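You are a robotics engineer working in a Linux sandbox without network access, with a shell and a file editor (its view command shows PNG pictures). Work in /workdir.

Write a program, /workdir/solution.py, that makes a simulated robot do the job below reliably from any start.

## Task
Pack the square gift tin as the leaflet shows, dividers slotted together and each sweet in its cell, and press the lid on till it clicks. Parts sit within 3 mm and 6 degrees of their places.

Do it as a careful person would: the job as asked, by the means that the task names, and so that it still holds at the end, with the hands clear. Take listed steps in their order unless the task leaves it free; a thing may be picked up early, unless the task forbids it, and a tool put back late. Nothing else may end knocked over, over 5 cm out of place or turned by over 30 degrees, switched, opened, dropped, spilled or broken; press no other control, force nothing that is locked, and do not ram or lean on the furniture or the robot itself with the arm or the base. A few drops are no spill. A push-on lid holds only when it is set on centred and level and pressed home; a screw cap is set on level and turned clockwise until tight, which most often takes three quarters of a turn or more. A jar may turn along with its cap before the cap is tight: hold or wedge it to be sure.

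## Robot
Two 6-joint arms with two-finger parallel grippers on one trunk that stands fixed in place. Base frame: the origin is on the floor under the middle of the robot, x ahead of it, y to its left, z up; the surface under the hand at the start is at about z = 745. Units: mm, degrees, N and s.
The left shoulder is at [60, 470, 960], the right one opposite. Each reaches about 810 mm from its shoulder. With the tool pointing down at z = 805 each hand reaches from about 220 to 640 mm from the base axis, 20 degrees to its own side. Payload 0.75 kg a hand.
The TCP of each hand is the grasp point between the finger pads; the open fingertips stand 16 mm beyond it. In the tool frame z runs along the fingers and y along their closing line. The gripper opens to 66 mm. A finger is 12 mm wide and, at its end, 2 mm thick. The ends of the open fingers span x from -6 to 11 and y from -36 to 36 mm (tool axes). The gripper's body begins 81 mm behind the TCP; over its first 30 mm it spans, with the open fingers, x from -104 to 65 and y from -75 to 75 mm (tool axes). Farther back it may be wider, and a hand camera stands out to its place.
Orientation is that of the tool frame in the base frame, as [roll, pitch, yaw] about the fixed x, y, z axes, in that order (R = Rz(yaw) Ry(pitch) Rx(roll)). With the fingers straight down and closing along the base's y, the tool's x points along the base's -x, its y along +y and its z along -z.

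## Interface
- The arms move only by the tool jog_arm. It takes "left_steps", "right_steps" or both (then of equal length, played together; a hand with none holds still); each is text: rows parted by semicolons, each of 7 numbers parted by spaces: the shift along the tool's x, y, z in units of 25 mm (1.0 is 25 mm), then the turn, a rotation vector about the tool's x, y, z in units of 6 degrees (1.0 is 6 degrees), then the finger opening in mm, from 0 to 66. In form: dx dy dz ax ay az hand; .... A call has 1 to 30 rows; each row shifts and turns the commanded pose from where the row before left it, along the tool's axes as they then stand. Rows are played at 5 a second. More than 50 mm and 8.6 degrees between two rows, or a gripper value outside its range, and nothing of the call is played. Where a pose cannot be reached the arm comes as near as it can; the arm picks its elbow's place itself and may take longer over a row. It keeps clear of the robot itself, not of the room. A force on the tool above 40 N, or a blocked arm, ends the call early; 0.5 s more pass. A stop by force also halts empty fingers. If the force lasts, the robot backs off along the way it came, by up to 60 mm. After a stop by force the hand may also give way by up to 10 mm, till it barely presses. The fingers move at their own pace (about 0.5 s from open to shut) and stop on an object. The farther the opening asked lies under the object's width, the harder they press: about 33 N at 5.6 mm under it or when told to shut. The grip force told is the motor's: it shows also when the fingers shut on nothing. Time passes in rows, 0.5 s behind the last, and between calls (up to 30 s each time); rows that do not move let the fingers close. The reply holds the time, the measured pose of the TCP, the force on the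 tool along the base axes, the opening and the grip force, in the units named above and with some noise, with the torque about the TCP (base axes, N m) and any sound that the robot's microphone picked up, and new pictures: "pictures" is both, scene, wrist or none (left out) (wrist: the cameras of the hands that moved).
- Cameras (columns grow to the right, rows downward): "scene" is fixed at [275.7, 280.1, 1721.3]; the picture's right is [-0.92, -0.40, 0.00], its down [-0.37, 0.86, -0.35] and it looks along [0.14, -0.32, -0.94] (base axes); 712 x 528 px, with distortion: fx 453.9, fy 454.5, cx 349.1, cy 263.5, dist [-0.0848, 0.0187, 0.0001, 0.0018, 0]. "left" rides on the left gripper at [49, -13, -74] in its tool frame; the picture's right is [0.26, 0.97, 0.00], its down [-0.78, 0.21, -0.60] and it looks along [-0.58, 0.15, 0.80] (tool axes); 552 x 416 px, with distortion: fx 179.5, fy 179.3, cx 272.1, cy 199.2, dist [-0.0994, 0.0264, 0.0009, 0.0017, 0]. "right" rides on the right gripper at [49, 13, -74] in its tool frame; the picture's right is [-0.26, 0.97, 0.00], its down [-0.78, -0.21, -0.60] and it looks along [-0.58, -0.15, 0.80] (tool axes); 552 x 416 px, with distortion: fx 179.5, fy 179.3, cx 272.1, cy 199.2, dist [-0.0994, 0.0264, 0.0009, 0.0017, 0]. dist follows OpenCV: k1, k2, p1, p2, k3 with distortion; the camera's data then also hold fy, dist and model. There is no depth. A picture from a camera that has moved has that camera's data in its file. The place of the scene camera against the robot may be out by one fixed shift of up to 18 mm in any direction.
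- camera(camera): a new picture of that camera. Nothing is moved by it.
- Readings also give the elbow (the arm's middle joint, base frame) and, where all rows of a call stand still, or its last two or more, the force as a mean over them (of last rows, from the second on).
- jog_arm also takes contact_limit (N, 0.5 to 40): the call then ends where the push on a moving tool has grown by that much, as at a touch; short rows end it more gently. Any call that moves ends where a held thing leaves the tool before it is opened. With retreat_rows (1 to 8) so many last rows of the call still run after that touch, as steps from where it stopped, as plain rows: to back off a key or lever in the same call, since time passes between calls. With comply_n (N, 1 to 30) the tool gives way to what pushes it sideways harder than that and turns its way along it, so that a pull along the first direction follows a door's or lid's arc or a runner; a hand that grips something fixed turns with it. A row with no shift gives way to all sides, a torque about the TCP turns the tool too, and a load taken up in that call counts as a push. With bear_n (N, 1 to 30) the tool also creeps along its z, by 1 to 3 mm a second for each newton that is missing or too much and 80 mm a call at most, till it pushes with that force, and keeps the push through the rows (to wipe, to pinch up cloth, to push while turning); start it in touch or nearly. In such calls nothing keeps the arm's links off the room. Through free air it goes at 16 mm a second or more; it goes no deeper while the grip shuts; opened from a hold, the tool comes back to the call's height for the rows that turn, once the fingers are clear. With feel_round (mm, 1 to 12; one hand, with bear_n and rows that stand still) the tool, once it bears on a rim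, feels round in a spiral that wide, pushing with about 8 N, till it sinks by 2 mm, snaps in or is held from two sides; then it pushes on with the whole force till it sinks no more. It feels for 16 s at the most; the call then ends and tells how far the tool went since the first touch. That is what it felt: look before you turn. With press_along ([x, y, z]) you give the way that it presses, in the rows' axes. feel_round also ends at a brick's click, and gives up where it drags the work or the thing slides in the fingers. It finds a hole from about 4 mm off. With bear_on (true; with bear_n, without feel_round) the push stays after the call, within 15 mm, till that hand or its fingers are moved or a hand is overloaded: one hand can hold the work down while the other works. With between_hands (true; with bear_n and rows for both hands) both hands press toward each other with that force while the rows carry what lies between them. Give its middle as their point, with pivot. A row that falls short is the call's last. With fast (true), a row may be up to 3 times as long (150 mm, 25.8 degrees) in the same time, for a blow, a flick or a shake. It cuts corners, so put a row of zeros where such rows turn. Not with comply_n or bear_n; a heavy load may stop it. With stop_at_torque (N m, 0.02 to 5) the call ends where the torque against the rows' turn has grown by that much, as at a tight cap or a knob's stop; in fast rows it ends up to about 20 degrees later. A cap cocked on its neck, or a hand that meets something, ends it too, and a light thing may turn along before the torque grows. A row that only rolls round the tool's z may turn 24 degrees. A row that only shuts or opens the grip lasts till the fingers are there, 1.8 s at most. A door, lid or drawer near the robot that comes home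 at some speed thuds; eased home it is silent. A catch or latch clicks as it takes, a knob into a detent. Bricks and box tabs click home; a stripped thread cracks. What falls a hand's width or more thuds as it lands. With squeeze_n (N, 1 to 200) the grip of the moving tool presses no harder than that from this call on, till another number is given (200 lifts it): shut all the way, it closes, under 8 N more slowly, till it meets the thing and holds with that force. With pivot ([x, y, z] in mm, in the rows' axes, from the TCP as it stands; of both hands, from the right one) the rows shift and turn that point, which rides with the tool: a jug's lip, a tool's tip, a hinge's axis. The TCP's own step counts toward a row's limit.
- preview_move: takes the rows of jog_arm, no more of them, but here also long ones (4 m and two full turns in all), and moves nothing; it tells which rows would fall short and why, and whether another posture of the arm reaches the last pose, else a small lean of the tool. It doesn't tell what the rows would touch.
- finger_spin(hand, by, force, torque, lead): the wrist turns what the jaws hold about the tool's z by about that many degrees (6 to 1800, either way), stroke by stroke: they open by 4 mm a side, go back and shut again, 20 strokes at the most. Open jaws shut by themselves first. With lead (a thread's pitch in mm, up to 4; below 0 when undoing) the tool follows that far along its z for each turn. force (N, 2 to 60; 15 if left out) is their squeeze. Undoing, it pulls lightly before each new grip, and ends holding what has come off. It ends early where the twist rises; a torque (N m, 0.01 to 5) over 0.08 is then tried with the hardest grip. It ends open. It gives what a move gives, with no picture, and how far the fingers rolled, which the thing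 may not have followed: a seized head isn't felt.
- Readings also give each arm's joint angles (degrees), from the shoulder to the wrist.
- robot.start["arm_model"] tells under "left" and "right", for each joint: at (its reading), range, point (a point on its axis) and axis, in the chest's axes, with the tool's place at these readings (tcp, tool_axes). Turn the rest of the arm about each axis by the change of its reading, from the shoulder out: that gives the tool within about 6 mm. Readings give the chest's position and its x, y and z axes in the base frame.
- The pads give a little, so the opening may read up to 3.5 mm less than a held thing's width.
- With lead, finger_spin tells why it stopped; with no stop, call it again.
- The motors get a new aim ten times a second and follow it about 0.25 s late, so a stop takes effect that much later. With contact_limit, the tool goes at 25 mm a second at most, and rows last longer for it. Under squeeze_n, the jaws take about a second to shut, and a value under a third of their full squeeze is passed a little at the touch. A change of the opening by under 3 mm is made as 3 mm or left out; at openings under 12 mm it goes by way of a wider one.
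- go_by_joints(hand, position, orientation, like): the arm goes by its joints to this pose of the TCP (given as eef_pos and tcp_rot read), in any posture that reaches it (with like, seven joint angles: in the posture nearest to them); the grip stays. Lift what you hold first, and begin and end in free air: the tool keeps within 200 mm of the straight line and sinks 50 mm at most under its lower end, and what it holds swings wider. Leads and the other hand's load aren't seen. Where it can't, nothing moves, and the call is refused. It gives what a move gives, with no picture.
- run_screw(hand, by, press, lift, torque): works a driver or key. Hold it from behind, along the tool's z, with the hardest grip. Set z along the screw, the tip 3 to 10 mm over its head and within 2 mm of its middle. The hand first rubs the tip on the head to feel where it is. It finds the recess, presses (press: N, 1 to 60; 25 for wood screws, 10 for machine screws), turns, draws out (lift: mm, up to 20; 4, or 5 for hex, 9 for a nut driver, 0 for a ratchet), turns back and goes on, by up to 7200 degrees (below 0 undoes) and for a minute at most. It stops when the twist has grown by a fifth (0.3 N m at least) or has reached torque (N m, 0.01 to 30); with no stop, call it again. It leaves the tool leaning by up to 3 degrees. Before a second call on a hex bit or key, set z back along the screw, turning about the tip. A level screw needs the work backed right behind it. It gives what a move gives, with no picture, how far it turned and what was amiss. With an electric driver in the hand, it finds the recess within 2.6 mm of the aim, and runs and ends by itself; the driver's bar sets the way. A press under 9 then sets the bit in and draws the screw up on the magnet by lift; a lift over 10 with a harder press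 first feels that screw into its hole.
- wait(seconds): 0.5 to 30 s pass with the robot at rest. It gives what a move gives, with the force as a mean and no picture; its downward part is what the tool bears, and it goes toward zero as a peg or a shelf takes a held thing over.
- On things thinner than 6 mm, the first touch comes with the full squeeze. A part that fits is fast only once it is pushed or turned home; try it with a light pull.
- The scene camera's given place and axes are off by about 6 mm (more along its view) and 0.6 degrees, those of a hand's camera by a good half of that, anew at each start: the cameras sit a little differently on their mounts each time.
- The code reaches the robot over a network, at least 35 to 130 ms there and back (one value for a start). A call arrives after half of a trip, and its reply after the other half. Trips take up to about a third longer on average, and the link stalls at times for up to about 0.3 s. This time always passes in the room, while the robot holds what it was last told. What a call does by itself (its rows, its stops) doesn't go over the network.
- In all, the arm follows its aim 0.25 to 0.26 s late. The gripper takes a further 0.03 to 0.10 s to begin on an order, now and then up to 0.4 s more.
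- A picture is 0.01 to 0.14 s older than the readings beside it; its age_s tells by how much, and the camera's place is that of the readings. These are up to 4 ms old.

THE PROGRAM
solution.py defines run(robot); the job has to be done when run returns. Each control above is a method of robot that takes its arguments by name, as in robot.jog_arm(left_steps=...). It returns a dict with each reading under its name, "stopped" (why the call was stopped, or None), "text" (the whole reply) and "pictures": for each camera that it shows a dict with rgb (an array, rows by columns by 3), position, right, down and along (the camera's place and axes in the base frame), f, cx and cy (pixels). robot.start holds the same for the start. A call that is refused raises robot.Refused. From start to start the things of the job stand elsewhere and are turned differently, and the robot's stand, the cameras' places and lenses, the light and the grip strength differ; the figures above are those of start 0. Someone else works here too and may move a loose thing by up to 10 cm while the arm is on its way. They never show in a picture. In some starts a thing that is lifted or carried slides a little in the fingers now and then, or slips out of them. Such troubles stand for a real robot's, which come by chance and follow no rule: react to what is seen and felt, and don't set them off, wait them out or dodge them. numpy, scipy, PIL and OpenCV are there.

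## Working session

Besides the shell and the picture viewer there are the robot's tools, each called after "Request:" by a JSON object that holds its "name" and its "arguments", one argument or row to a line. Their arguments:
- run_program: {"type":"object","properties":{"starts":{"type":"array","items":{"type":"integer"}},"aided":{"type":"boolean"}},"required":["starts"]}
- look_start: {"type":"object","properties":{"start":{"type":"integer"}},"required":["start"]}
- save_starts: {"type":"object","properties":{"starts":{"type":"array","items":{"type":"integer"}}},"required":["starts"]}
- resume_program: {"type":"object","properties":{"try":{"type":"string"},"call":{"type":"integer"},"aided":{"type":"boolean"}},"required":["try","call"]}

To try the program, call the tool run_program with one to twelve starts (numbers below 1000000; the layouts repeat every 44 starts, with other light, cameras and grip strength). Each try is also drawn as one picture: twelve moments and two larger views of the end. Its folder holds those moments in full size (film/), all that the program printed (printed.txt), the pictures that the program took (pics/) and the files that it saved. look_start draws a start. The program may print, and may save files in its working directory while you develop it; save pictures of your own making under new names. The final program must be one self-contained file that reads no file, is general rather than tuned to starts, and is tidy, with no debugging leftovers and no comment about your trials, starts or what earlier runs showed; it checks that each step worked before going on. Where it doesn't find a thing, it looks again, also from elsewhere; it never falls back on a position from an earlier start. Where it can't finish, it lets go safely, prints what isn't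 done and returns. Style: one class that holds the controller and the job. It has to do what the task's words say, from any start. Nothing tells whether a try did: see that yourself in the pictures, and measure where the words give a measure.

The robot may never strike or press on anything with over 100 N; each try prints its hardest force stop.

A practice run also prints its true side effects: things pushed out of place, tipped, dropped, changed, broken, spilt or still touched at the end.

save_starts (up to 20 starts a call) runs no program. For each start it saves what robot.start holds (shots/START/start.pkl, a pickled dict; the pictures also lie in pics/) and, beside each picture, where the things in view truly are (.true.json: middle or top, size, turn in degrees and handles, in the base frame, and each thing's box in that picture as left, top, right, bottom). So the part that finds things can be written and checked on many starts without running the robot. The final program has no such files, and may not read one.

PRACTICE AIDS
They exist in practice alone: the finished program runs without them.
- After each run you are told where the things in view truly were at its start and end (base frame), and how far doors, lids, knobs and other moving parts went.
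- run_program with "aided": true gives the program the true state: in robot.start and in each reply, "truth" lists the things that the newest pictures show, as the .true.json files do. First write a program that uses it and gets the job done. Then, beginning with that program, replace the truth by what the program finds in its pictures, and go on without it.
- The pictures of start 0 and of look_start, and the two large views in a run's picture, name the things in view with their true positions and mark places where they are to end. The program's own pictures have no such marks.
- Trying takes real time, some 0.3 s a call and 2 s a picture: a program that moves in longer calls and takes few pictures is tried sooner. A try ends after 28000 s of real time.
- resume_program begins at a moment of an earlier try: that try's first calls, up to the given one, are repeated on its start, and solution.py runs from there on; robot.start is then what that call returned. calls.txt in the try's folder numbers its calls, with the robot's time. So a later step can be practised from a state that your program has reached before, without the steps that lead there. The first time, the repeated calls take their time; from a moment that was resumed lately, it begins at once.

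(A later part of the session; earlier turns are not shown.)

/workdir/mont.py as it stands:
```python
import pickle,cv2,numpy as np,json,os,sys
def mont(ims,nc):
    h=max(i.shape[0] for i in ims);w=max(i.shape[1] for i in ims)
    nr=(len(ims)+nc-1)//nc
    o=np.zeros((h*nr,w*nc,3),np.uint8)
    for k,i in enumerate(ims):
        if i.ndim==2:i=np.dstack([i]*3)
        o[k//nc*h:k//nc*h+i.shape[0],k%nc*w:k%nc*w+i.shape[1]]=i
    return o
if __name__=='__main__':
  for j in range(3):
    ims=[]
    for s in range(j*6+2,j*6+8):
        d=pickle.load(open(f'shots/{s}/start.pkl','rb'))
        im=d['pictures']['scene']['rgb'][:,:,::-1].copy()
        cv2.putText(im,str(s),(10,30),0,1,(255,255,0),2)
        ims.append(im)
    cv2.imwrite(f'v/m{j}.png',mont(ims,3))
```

View /workdir/v/m0.png

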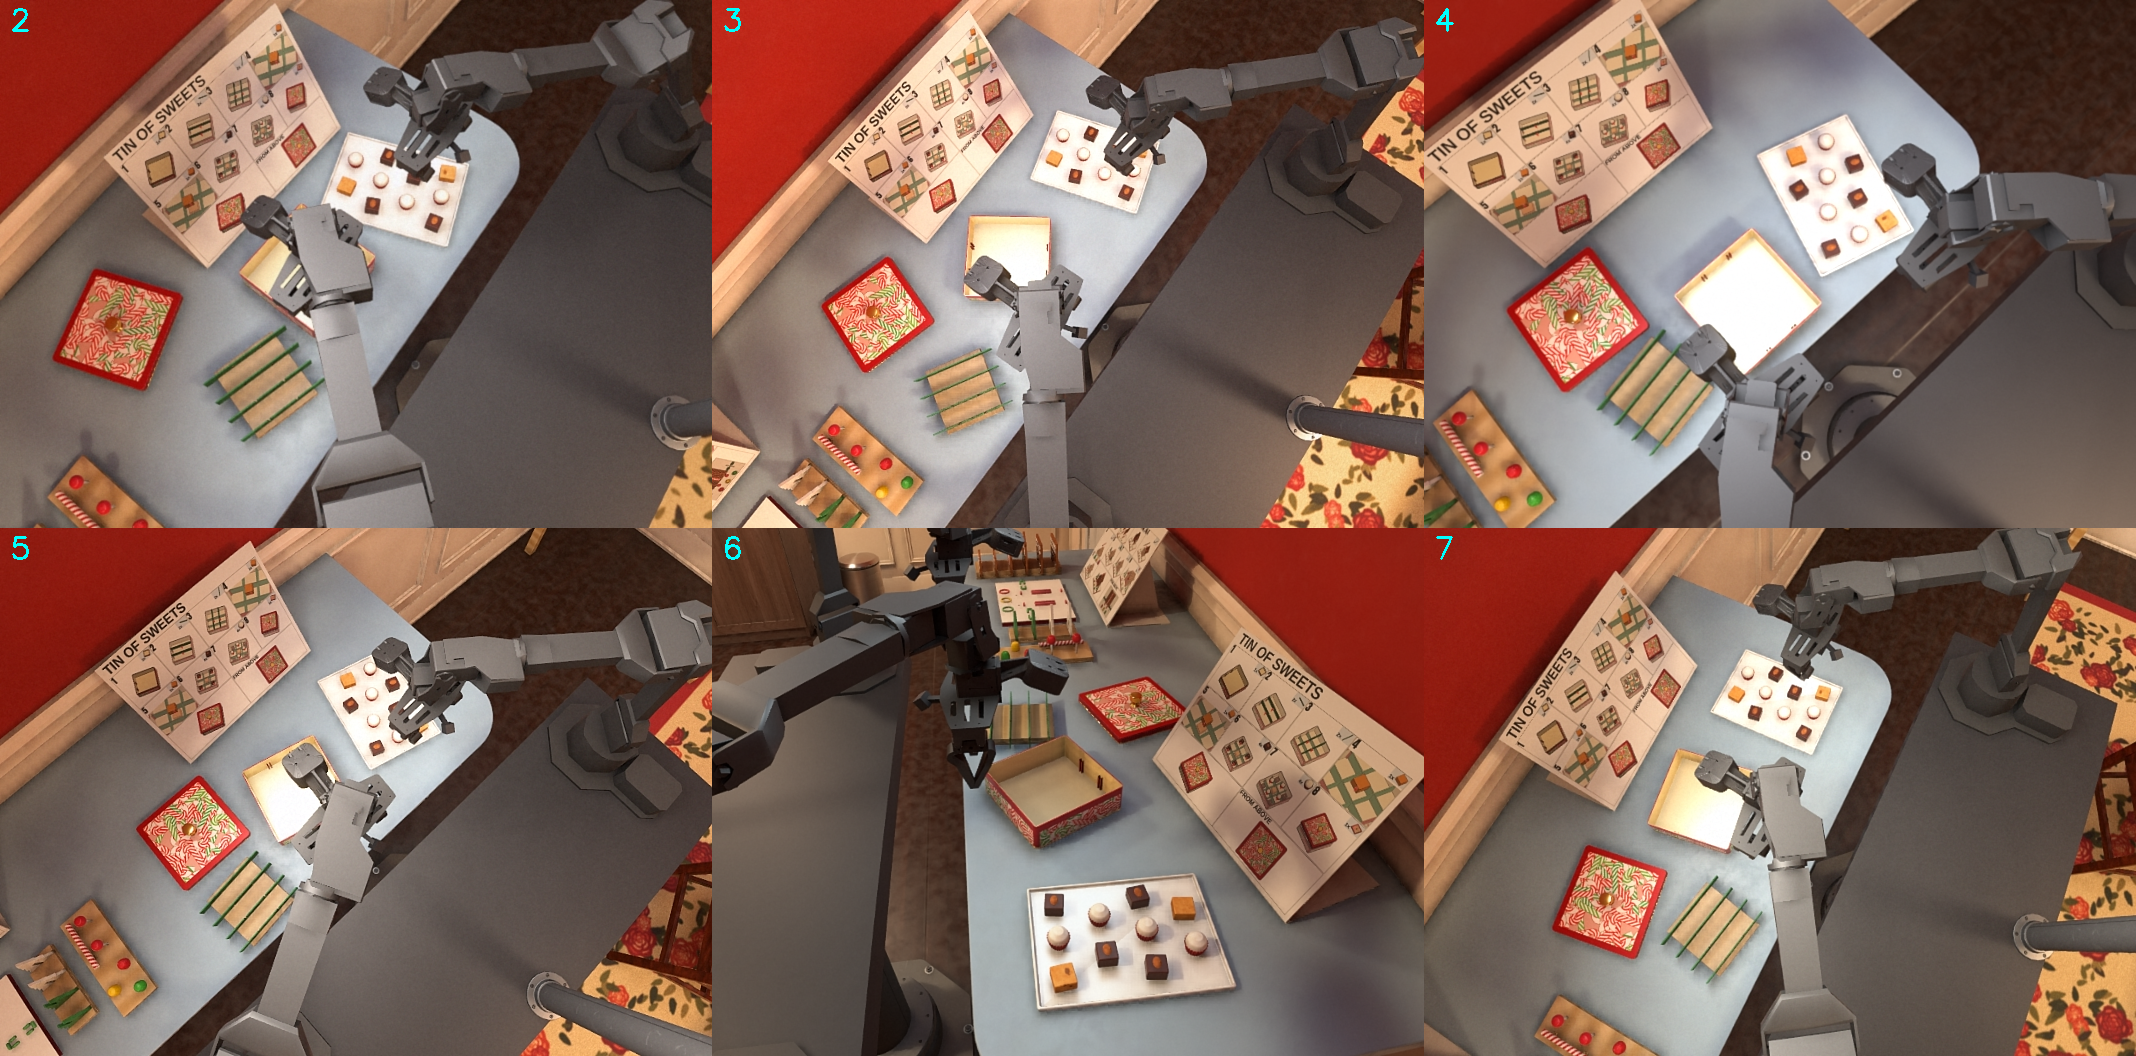

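View /workdir/v/m1.png

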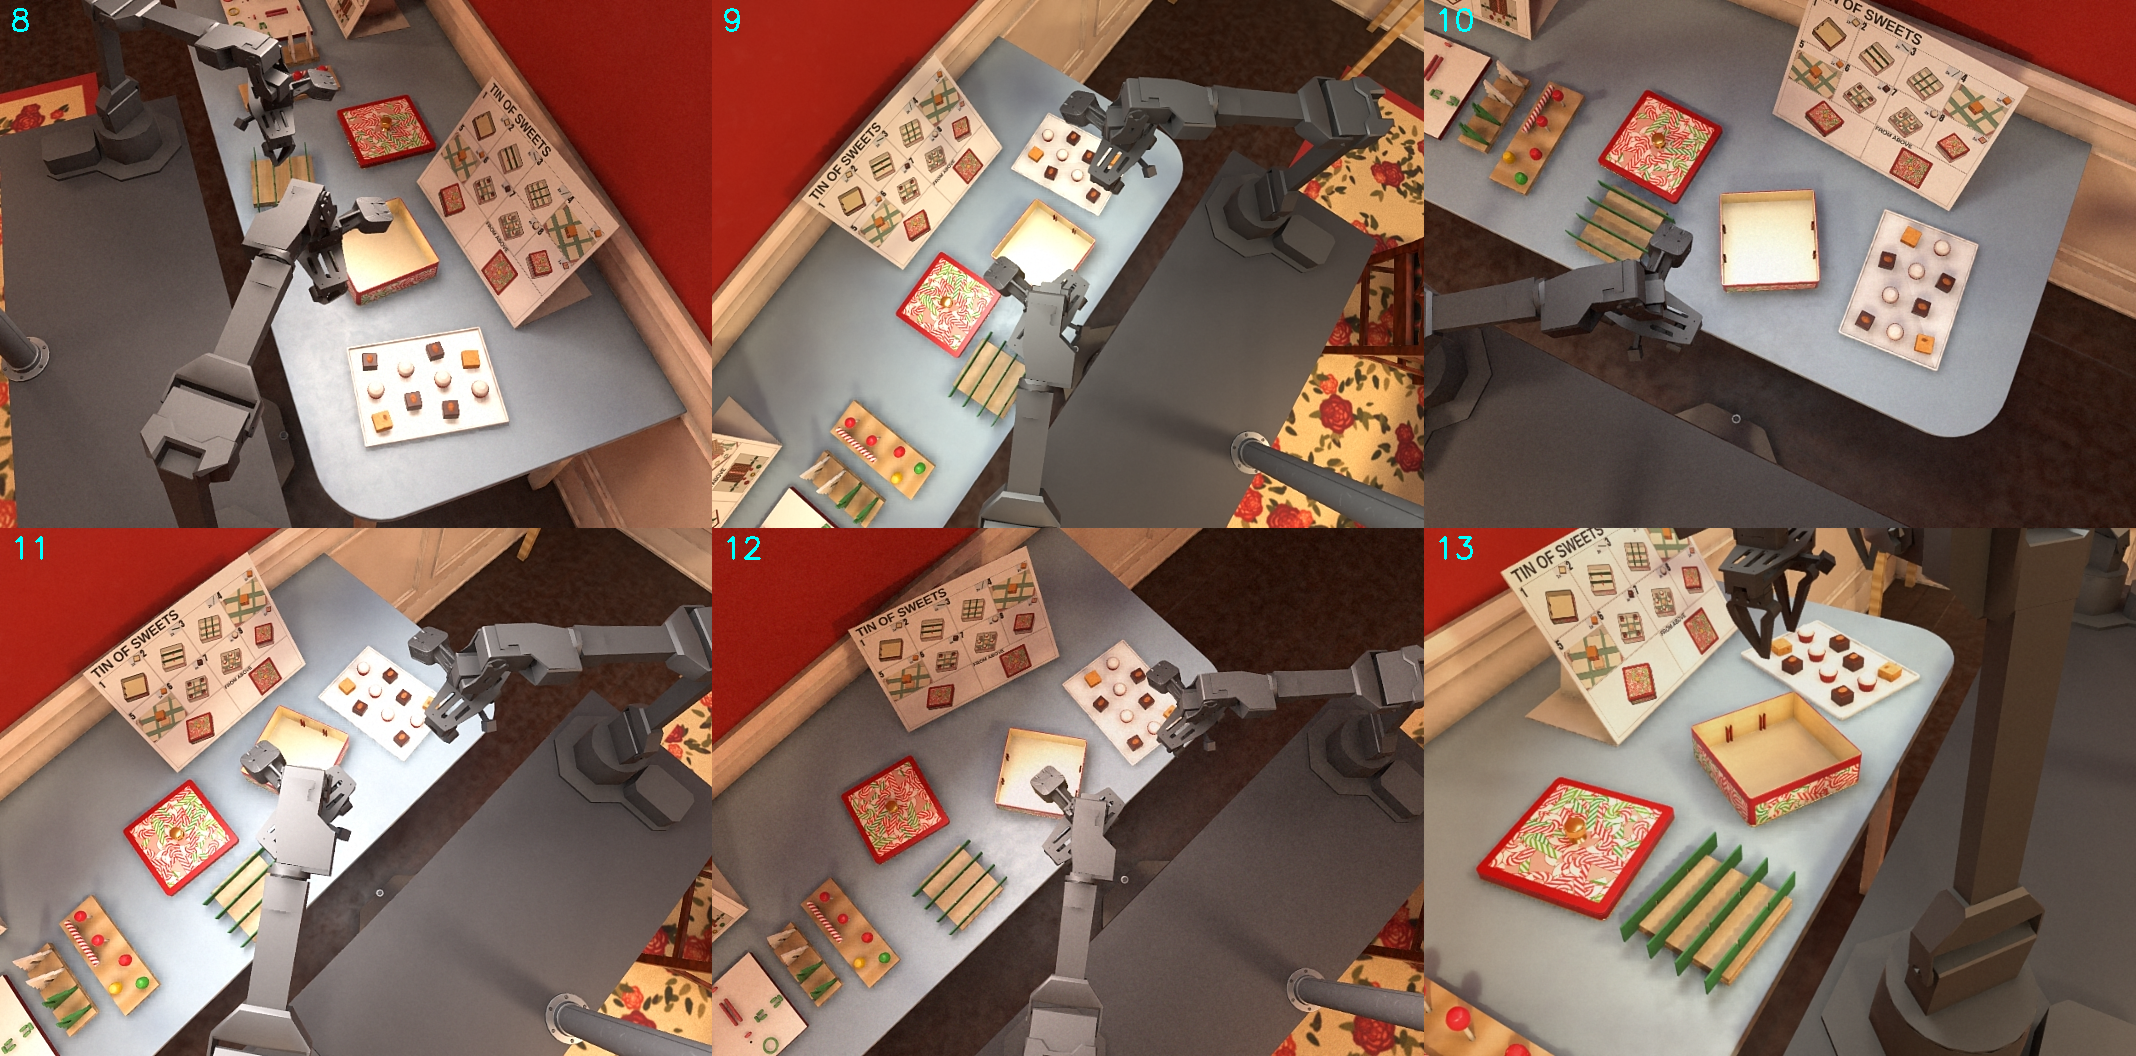

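View /workdir/v/m2.png

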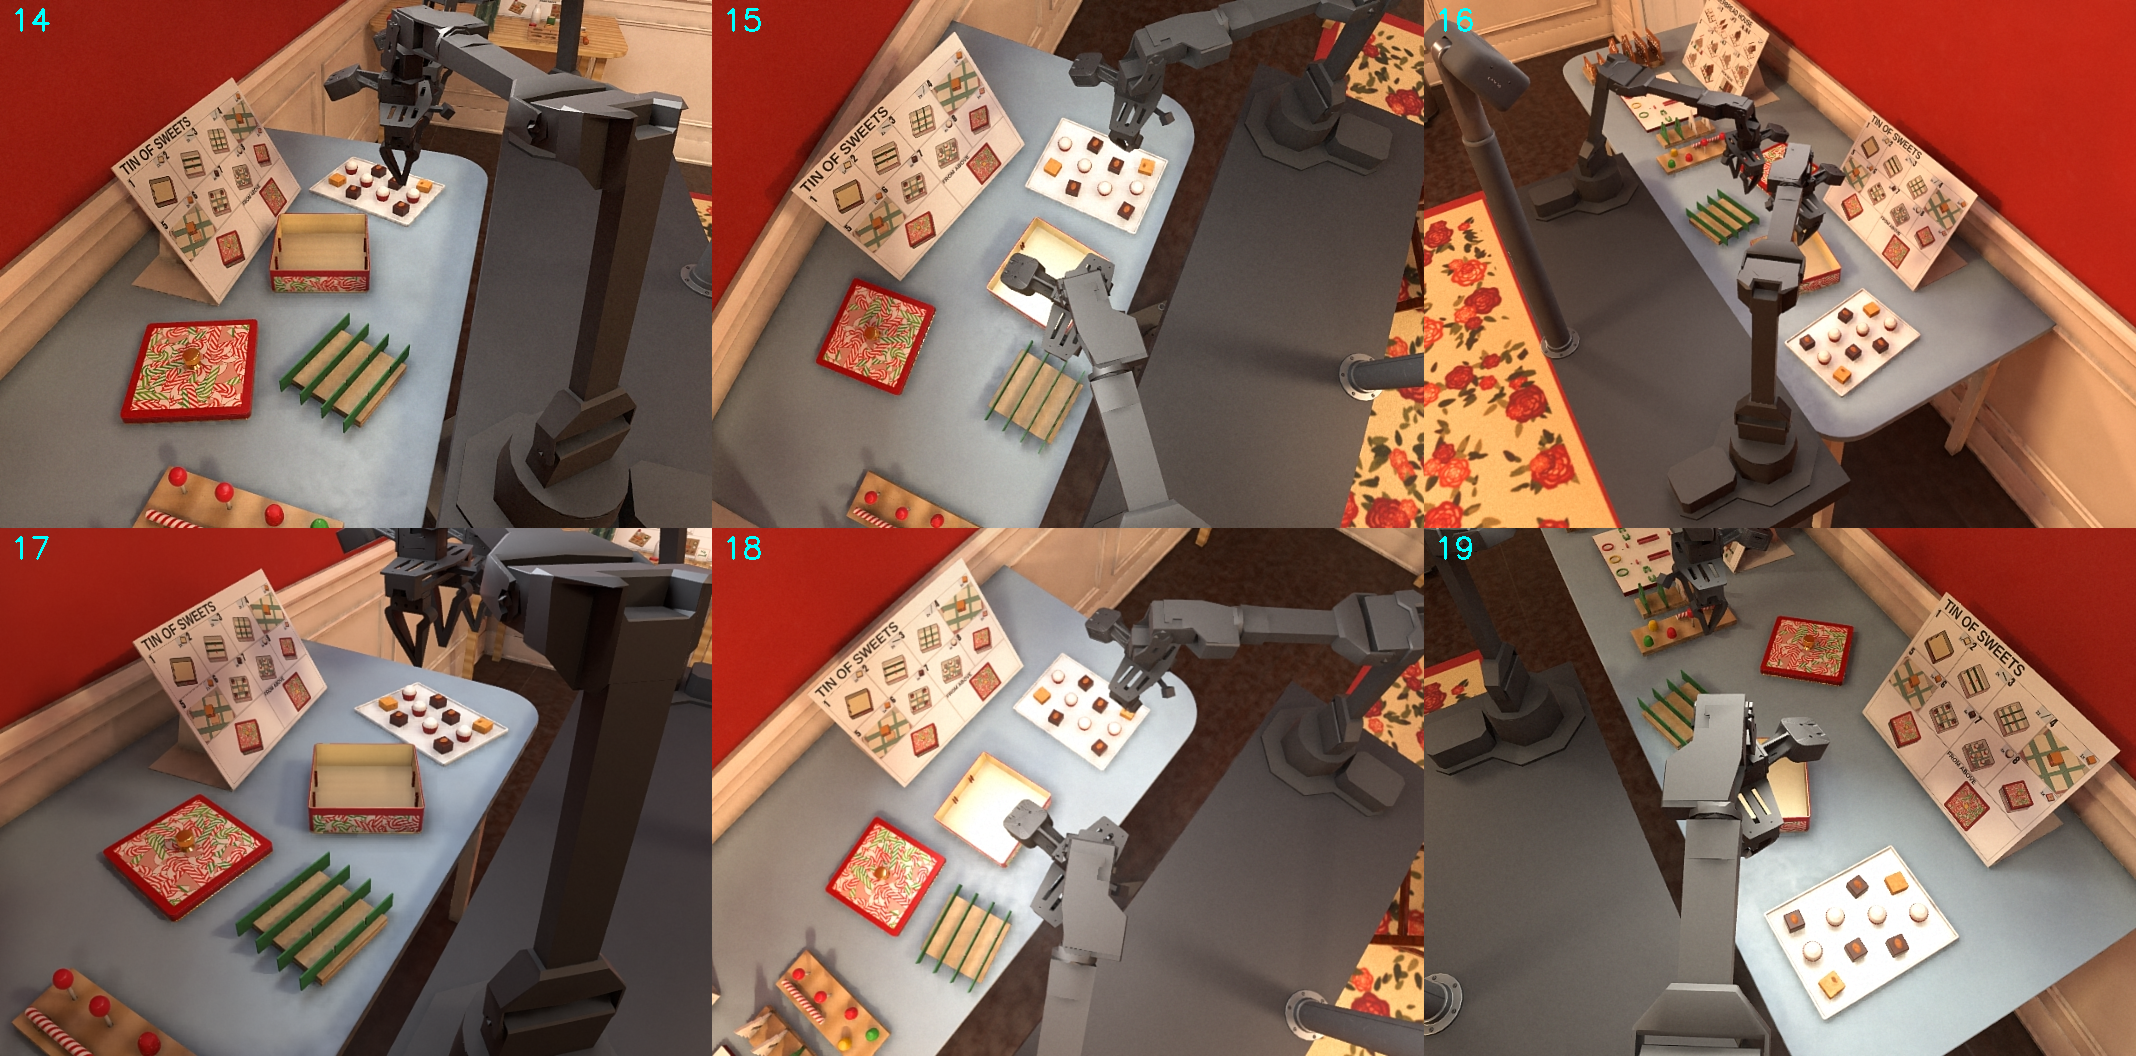

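```bash
cd /workdir && python3 - <<'E'
import pickle,cv2,json
from mont import mont
ims=[]
for s,(x0,y0,x1,y1) in [(19,(430,60,712,345)),(6,(430,100,712,400)),(10,(340,0,620,220)),(13,(70,0,350,230))]:
    d=pickle.load(open(f'shots/{s}/start.pkl','rb'))
    im=d['pictures']['scene']['rgb'][y0:y1,x0:x1,::-1]
    ims.append(cv2.resize(im,None,fx=3,fy=3,interpolation=cv2.INTER_CUBIC))
cv2.imwrite('v/a.png',mont(ims,2))
for s in range(20,32):
    d=pickle.load(open(f'/workdir/shots/{s}/start.pkl','rb'))
    p=d['pictures']['scene']
    print(s,p['position'],p['along'],p['f'],d['left_eef_pos'],d['right_eef_pos'])
    try:t=json.load(open(f'/workdir/shots/{s}/pics/000_scene.true.json'))
    except: continue
    print('   ',[(x['name'][-7:],x['centre'][:2],x['yaw']) for x in t['things'] if 'tin' in x['name'] or 'blond' in x['name']], [(x['centre'][:2],x['yaw'],x['tilt']) for x in t['things'] if 'div' in x['name']][::3])
E
```

```text
20 [-8.0000e-01 -8.2850e+02  1.7059e+03] [ 0.2997  0.6322 -0.7145] 651.0 [324.0, 140.3, 1058.2] [310.5, -168.2, 1062.5]
21 [ 288.8  373.  1746.5] [ 0.1326 -0.2705 -0.9535] 435.5 [317.6, 155.4, 1069.4] [276.7, -81.1, 1069.7]
    [('ift tin', [529.0, 118.0], -169.0), (' square', [459.0, -276.0], -61.0), (' square', [602.0, -118.0], -75.0), ('tin lid', [615.0, 394.0], -87.0)] [([352.0, 418.0], -83.0, 0), ([471.0, 433.0], -83.0, 180)]
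22 [ 274.3  103.6 1768.9] [ 0.1184 -0.1218 -0.9855] 415.4 [344.5, 73.2, 1035.2] [362.8, -205.9, 1014.7]
    [('ift tin', [518.0, -16.0], -5.0), (' square', [404.0, -311.0], -91.0), (' square', [607.0, -247.0], -105.0), ('tin lid', [558.0, 235.0], -87.0)] [([284.0, 259.0], -96.0, 0), ([404.0, 247.0], -96.0, 180)]
23 [ 299.3  148.1 1729. ] [ 0.1071 -0.1939 -0.9751] 432.6 [340.9, 87.9, 988.8] [317.5, -154.9, 1057.2]
    [('ift tin', [472.0, -8.0], -101.0), (' square', [389.0, -298.0], -93.0), (' square', [595.0, -242.0], -107.0), ('tin lid', [570.0, 216.0], -88.0)] [([312.0, 241.0], -98.0, 0), ([431.0, 225.0], -98.0, 180)]
24 [ 242.3  199.4 1747.2] [ 0.1913 -0.2441 -0.9507] 465.8 [325.3, 136.5, 1034.3] [361.8, -207.0, 995.5]
    [('ift tin', [474.0, 64.0], 40.0), (' square', [430.0, -323.0], -81.0), (' square', [618.0, -223.0], -95.0), ('tin lid', [632.0, 328.0], 81.0)] [([349.0, 304.0], -90.0, 0), ([469.0, 304.0], -90.0, 180)]
25 [ 286.1   60.8 1774.2] [ 0.0619 -0.1429 -0.9878] 469.5 [273.8, 91.2, 1071.6] [380.7, -277.2, 1067.6]
    [('ift tin', [431.0, -28.0], -72.0), (' square', [408.0, -399.0], -61.0), (' square', [552.0, -243.0], -75.0), ('tin lid', [565.0, 249.0], -95.0)] [([302.0, 208.0], -85.0, 0), ([422.0, 218.0], -85.0, 180)]
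26 [ 127.  -322.6 2079.4] [ 0.213   0.203  -0.9557] 634.3 [349.0, 46.3, 1018.2] [353.7, -220.8, 1027.0]
27 [ -27.4 -674.8 1843.3] [ 0.3628  0.4747 -0.8019] 651.0 [338.3, 100.9, 1012.7] [368.3, -196.3, 1023.7]
    [('ift tin', [582.0, -52.0], -153.0), (' square', [362.0, -358.0], -92.0), (' square', [566.0, -297.0], -106.0), ('tin lid', [647.0, 265.0], -88.0)] [([365.0, 239.0], -88.0, 0), ([485.0, 243.0], -88.0, 180)]
28 [ 327.7  228.6 1758.7] [ 0.1283 -0.2302 -0.9647] 448.0 [322.3, 143.9, 1046.3] [371.0, -191.4, 1027.4]
    [('ift tin', [520.0, 26.0], -43.0), (' square', [421.0, -292.0], -86.0), (' square', [617.0, -211.0], -100.0), ('tin lid', [603.0, 283.0], -92.0)] [([339.0, 315.0], -85.0, 0), ([459.0, 326.0], -85.0, 180)]
29 [ 172.4  805.6 1392.7] [ 0.3198 -0.6995 -0.639 ] 582.0 [381.8, 167.0, 988.2] [324.7, -137.7, 1012.2]
    [('ift tin', [416.0, 98.0], -106.0), (' square', [376.0, -317.0], -59.0), (' square', [514.0, -155.0], -73.0), ('tin lid', [713.0, 378.0], 62.0)] [([321.0, 365.0], -80.0, 0), ([439.0, 387.0], -80.0, 180)]
30 [ 165.5 -340.3 2065.1] [ 0.2091  0.2766 -0.938 ] 651.0 [331.4, 122.0, 1013.8] [368.6, -194.4, 1023.5]
    [('ift tin', [540.0, -2.0], 168.0), (' square', [422.0, -372.0], -68.0), (' square', [583.0, -233.0], -82.0), ('tin lid', [596.0, 265.0], -90.0)] [([344.0, 253.0], -82.0, 0), ([463.0, 270.0], -82.0, 180)]
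31 [ 277.9  172.  1739.8] [ 0.1516 -0.195  -0.969 ] 472.9 [270.9, 101.0, 1076.5] [311.1, -166.7, 1052.9]
    [('ift tin', [435.0, 14.0], 100.0), (' square', [377.0, -320.0], -78.0), (' square', [560.0, -211.0], -92.0), ('tin lid', [571.0, 259.0], -91.0)] [([304.0, 270.0], -108.0, 0), ([419.0, 234.0], -108.0, 180)]
```

View /workdir/v/a.png

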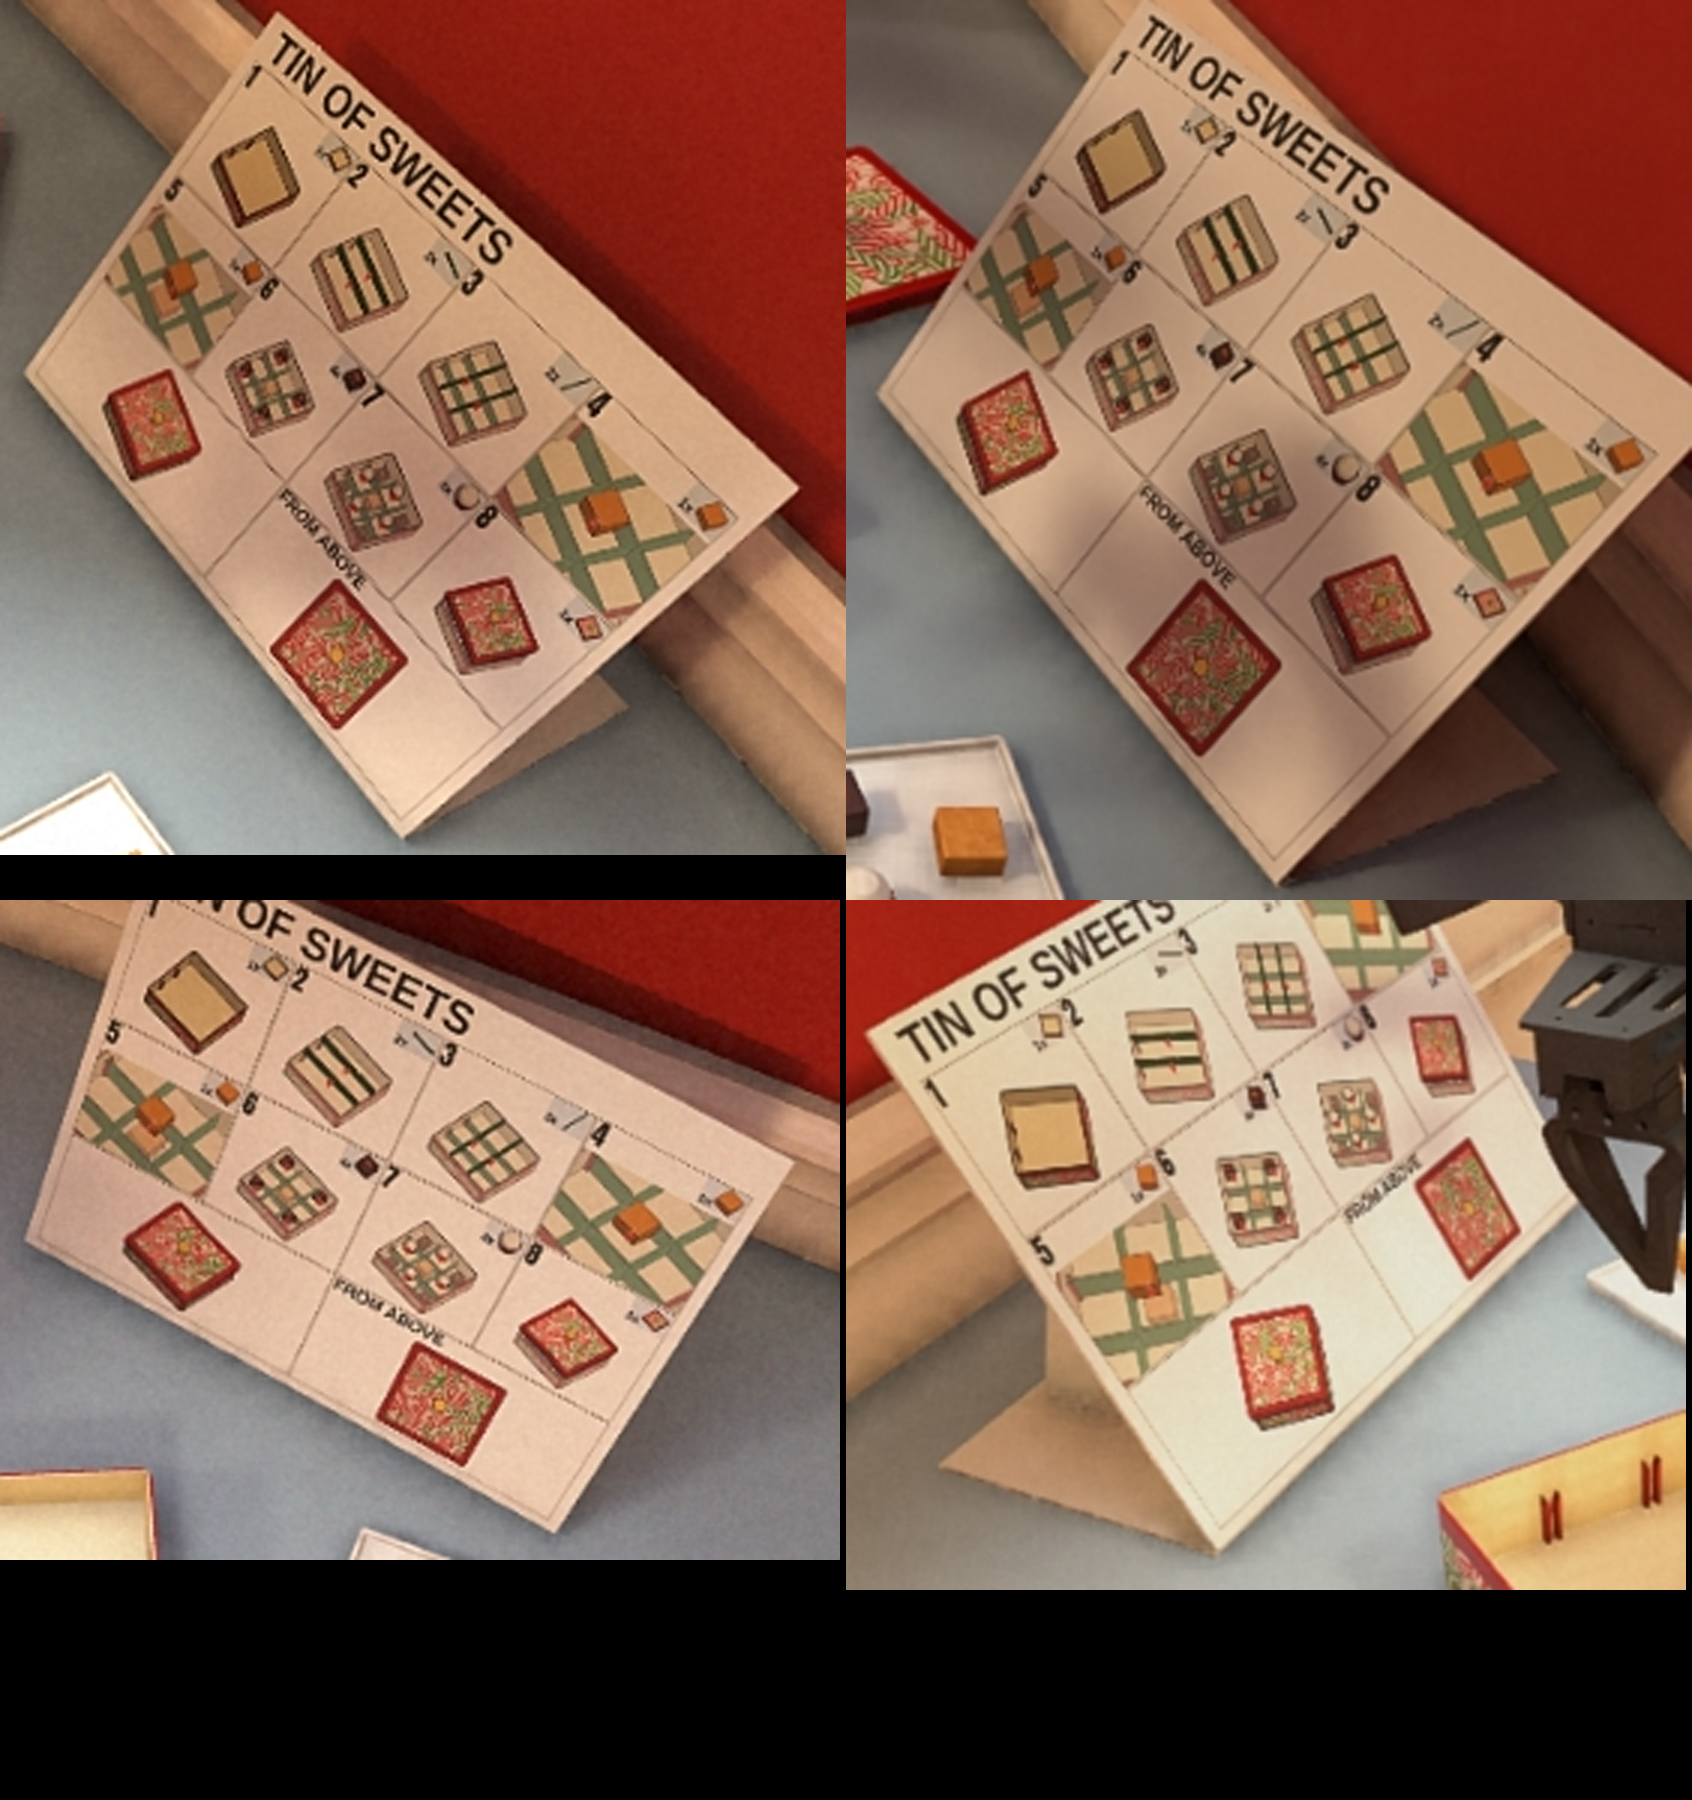

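```bash
cd /workdir && mkdir -p exp && cat > exp/base.py <<'E'
import numpy as np, pickle, time, os
from scipy.spatial.transform import Rotation as Rot
def down(yaw=0,pitch=0,roll=0):
    return Rot.from_euler('z',yaw,degrees=True).as_matrix()@Rot.from_euler('y',pitch,degrees=True).as_matrix()@Rot.from_euler('x',roll,degrees=True).as_matrix()@np.diag([-1.,1,-1])
class B:
    def __init__(s,robot):
        s.r=robot; s.last=robot.start; s.log=[('start',{},robot.start,None)]
        s.cmd={h:s.pose(h) for h in('left','right')}
        s.grip={h:66 for h in s.cmd}
    def pose(s,h):
        return np.array(s.last[h+'_eef_pos'],float),Rot.from_euler('xyz',s.last[h+'_tcp_rot'],degrees=True).as_matrix()
    def call(s,name,tag='',**k):
        t=time.time()
        r=getattr(s.r,name)(**k)
        if 'left_eef_pos' in r: s.last=r
        s.log.append((tag or name,k,r,{h:(c[0].copy(),c[1].copy()) for h,c in s.cmd.items()}))
        s.dt=time.time()-t
        return r
    def rows(s,h,p,R,step=30,ang=7,grip=None,hold=0):
        p0,R0=s.cmd[h]; p=np.array(p,float)
        if grip is not None: s.grip[h]=grip
        w=Rot.from_matrix(R0.T@R).as_rotvec()
        n=int(max(1,np.ceil(np.linalg.norm(p-p0)/step-1e-6),np.ceil(np.degrees(np.linalg.norm(w))/ang)))
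        out=[]
        for i in range(n):
            Ri=R0@Rot.from_rotvec(w*i/n).as_matrix()
            out.append([*(Ri.T@(p-p0)/n/25),*(np.degrees(w)/n/6),s.grip[h]])
        out+=[[0]*6+[s.grip[h]]]*hold
        s.cmd[h]=(p,R)
        return out
    def go(s,h,p,R=None,tag='',step=30,grip=None,hold=0,quiet=False,**k):
        if R is None:R=s.cmd[h][1]
        rows=s.rows(h,p,R,step=step,grip=grip,hold=hold)
        while rows:
            c,rows=rows[:30],rows[30:]
            r=s.call('jog_arm',tag,**{h+'_steps':';'.join(' '.join('%.5f'%v for v in x) for x in c)},**k)
        if not quiet: s.show(h,tag)
        return r
    def rel(s,h,d,**k): return s.go(h,s.cmd[h][0]+np.array(d,float),**k)
    def show(s,h,tag=''):
        p,R=s.pose(h); c,Rc=s.cmd[h]; r=s.last
        print('%-10s'%tag,h[0],'t%.1f'%r['time'],'cmd',c.round(1),'err',(p-c).round(1),np.degrees(Rot.from_matrix(R@Rc.T).as_rotvec()).round(1),'F',r[h+'_wrist_force'],'gap',r[h+'_finger_gap'],r[h+'_grip_force'],r['stopped'] or '','%.1fs'%s.dt)
    def pic(s,c,tag=''):
        return s.call('camera',tag,camera=c)
    def save(s):
        pickle.dump(s.log,open('log.pkl','wb'))
def run(robot):
    b=B(robot)
    try: main(b)
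    finally: b.save()
E
cat > exp/e1.py <<'E'
def main(b):
    print(os.getcwd(), os.cpu_count())
    L,Rr='left','right'
    for i in range(2): r=b.rel(L,[0,0,0],tag='zero')
    print(r['text']); print(r.keys())
    b.go(Rr,[330,-330,1000],down(0),tag='park')
    b.go(L,[520,0,950],down(-34),tag='tin')
    r=b.pic(L,'tin950'); print(r.keys(),r['text'],b.dt)
    for i in range(2): b.rel(L,[0,0,0],tag='zero')
    for i in range(8): b.rel(L,[1,0,0],tag='+x')
    for i in range(12): b.rel(L,[-1,0,0],tag='-x')
    for i in range(8): b.rel(L,[0,0,1],tag='+z')
    b.go(L,[520,0,880],down(-34),tag='tin'); b.pic(L,'tin880')
    b.go(L,[520,0,830],down(-34),tag='tin'); b.pic(L,'tin830')
    for g in (45,30,15,0):
        b.rel(L,[0,0,0],grip=g,tag='grip'); b.pic(L,'g%d'%g)
    b.go(L,[550,-20,860],down(-34,25),tag='tin',grip=66); b.pic(L,'tinlean')
    b.go(L,[550,-20,900],down(-34),tag='tin')
    b.go(L,[353,277,900],down(-70),tag='rack'); b.pic(L,'rack')
    b.go(L,[353,277,830],down(-70),tag='rack'); b.pic(L,'rack2')
    b.go(L,[290,254,830],down(20),tag='rack'); b.pic(L,'rack3')
    b.go(L,[565,267,880],down(0),tag='lid'); b.pic(L,'lid')
    b.go(L,[565,267,830],down(0),tag='lid'); b.pic(L,'lid2')
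    b.go(L,[400,400,1000],down(0),tag='park')
    b.go(Rr,[450,-280,900],down(0),tag='tray'); b.pic(Rr,'tray')
    b.go(Rr,[420,-270,820],down(0),tag='tray'); b.pic(Rr,'tray2')
    b.go(Rr,[420,-270,950],down(0),tag='tray')
    b.pic('scene','scene')
E
cat exp/base.py exp/e1.py > solution.py
```

```text
(no output)
```

Request:
{"name": "run_program", "arguments": {
  "starts": [0],
  "aided": true
}}

```text
start 0: the program ran to its end; ended at 54 s after 67 calls; force stops 0; side effects: none; picture: runs/004_start0/film.png
truly, at the start (base frame, mm): square gift tin middle [523.0, 1.0, 772.0], turned -34.0 degrees; card divider middle [297.0, 256.0, 767.0], turned -70.0 degrees; card divider middle [334.0, 270.0, 767.0], turned -70.0 degrees; card divider middle [372.0, 284.0, 767.0], turned -70.0 degrees; card divider middle [410.0, 297.0, 767.0], turned -70.0 degrees; pecan fudge square middle [360.0, -211.0, 762.0], turned -101.0 degrees; pecan fudge square middle [417.0, -307.0, 762.0], turned -94.0 degrees; pecan fudge square middle [488.0, -220.0, 762.0], turned -87.0 degrees; pecan fudge square middle [478.0, -340.0, 762.0], turned -101.0 degrees; snowball cookie middle [355.0, -271.0, 765.0], turned -94.0 degrees; snowball cookie middle [422.0, -244.0, 765.0], turned -87.0 degrees; snowball cookie middle [483.0, -280.0, 765.0], turned -101.0 degrees; snowball cookie middle [544.0, -317.0, 765.0], turned -94.0 degrees; blondie square middle [351.0, -330.0, 758.0], turned -87.0 degrees; blondie square middle [549.0, -253.0, 758.0], turned -101.0 degrees; square tin lid middle [565.0, 267.0, 767.0], turned -93.0 degrees
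truly, at the end (base frame, mm): square gift tin middle [523.0, 1.0, 772.0], turned -34.0 degrees; card divider middle [297.0, 256.0, 767.0], turned -70.0 degrees; card divider middle [334.0, 270.0, 767.0], turned -70.0 degrees; card divider middle [372.0, 284.0, 767.0], turned -70.0 degrees; card divider middle [410.0, 297.0, 767.0], turned -70.0 degrees; pecan fudge square middle [360.0, -211.0, 762.0], turned -101.0 degrees; pecan fudge square middle [417.0, -307.0, 762.0], turned -94.0 degrees; pecan fudge square middle [488.0, -220.0, 762.0], turned -87.0 degrees; pecan fudge square middle [478.0, -340.0, 762.0], turned -101.0 degrees; snowball cookie middle [355.0, -271.0, 765.0], turned -94.0 degrees; snowball cookie middle [422.0, -244.0, 765.0], turned -87.0 degrees; snowball cookie middle [483.0, -280.0, 765.0], turned -101.0 degrees; snowball cookie middle [544.0, -317.0, 765.0], turned -94.0 degrees; blondie square middle [351.0, -330.0, 758.0], turned -87.0 degrees; blondie square middle [549.0, -253.0, 758.0], turned -101.0 degrees; square tin lid middle [565.0, 267.0, 767.0], turned -93.0 degrees
.1  44. ] [ 0.4  0.1 17.4] F [0.8, -2.3, 0.9] gap 66.0 0.0  0.4s
+z         l t27.2 cmd [516.   0. 956.] err [-92.6  50.5  45. ] [ 0.2  0.  17.4] F [-1.8, 2.9, -0.6] gap 66.0 0.0  0.4s
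+z         l t28.0 cmd [516.   0. 957.] err [-93.1  51.   44. ] [ 0.4  0.1 17.4] F [-1.8, 2.0, 0.3] gap 66.0 0.1  0.4s
+z         l t28.8 cmd [516.   0. 958.] err [-93.1  51.   43. ] [ 0.4  0.1 17.4] F [-1.5, 1.7, -0.5] gap 66.0 0.1  0.7s
tin        l t30.1 cmd [520.   0. 880.] err [-96.   50.1  30.4] [ 1.6  0.8 17.5] F [8.4, -9.5, 1.4] gap 66.0 0.0  0.6s
tin        l t31.1 cmd [520.   0. 830.] err [-94.5  48.6  44.1] [ 0.5  0.1 17.5] F [2.6, -3.7, 1.4] gap 66.0 0.1  0.6s
grip       l t32.0 cmd [520.   0. 830.] err [-94.   49.   43.7] [ 0.4  0.1 17.5] F [-2.0, 2.8, -0.2] gap 45.0 0.1  0.4s
grip       l t33.1 cmd [520.   0. 830.] err [-94.2  49.6  43.2] [ 0.5  0.1 17.5] F [3.7, -3.3, 1.3] gap 30.0 0.0  0.5s
grip       l t34.2 cmd [520.   0. 830.] err [-94.2  50.   42.8] [ 0.6  0.1 17.5] F [2.5, -3.7, 0.7] gap 15.0 0.0  0.5s
grip       l t35.2 cmd [520.   0. 830.] err [-93.9  50.1  40.5] [ 0.4  0.  17.5] F [4.2, -4.8, 0.7] gap 0.0 25.5  0.5s
tin        l t36.4 cmd [550. -20. 860.] err [-111.6   67.3   23.6] [ -6.7 -15.3  17.2] F [-4.1, 3.8, 0.8] gap 66.0 0.0  0.6s
tin        l t37.9 cmd [550. -20. 900.] err [-124.9   71.4   10.7] [ -5.9 -14.   16.9] F [5.1, -7.0, -0.4] gap 66.0 0.1  0.7s
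rack       l t40.6 cmd [353. 277. 900.] err [-142.6  -44.   -56.1] [ -7.6 -15.   23.6] F [0.7, -4.1, -1.9] gap 66.0 0.2  1.4s
rack       l t41.6 cmd [353. 277. 830.] err [-142.5  -44.5   13.8] [ -7.8 -15.   23.4] F [0.7, -3.3, -1.2] gap 66.0 0.1  0.6s
rack       l t42.5 cmd [290. 254. 830.] err [-79.7 -22.2  14. ] [  5.2 -17.3 -64.1] F [0.2, -1.1, -0.5] gap 66.0 0.1  0.7s
lid        l t45.2 cmd [565. 267. 880.] err [-251.3 -269.2   63.8] [  5.4 -17.1 -64. ] F [-2.6, 7.1, -0.9] gap 66.0 0.0  1.4s
lid        l t46.3 cmd [565. 267. 830.] err [-235.5 -276.3   71.4] [  5.1 -17.1 -64. ] F [-0.8, 0.0, 2.3] gap 66.0 0.0  0.5s
park       l t48.9 cmd [ 400.  400. 1000.] err [ -66.7 -191.7   55. ] [  5.2 -16.7 -64.1] F [2.9, -3.6, 0.6] gap 66.0 0.1  1.6s
tray       r t50.7 cmd [ 450. -280.  900.] err [-3.9 -1.1  1.3] [ 0.3  0.2 -0.1] F [-3.4, -2.4, -0.1] gap 66.0 0.1  1.1s
tray       r t52.0 cmd [ 420. -270.  820.] err [3.  1.5 6.5] [ 0.6 -0.5 -0.2] F [1.0, 0.1, 1.0] gap 66.0 0.1  0.8s
tray       r t53.7 cmd [ 420. -270.  950.] err [-1.4 -0.6 -9.7] [-0.2  1.  -0.2] F [0.6, -0.4, -1.7] gap 66.0 0.2  0.9s
```

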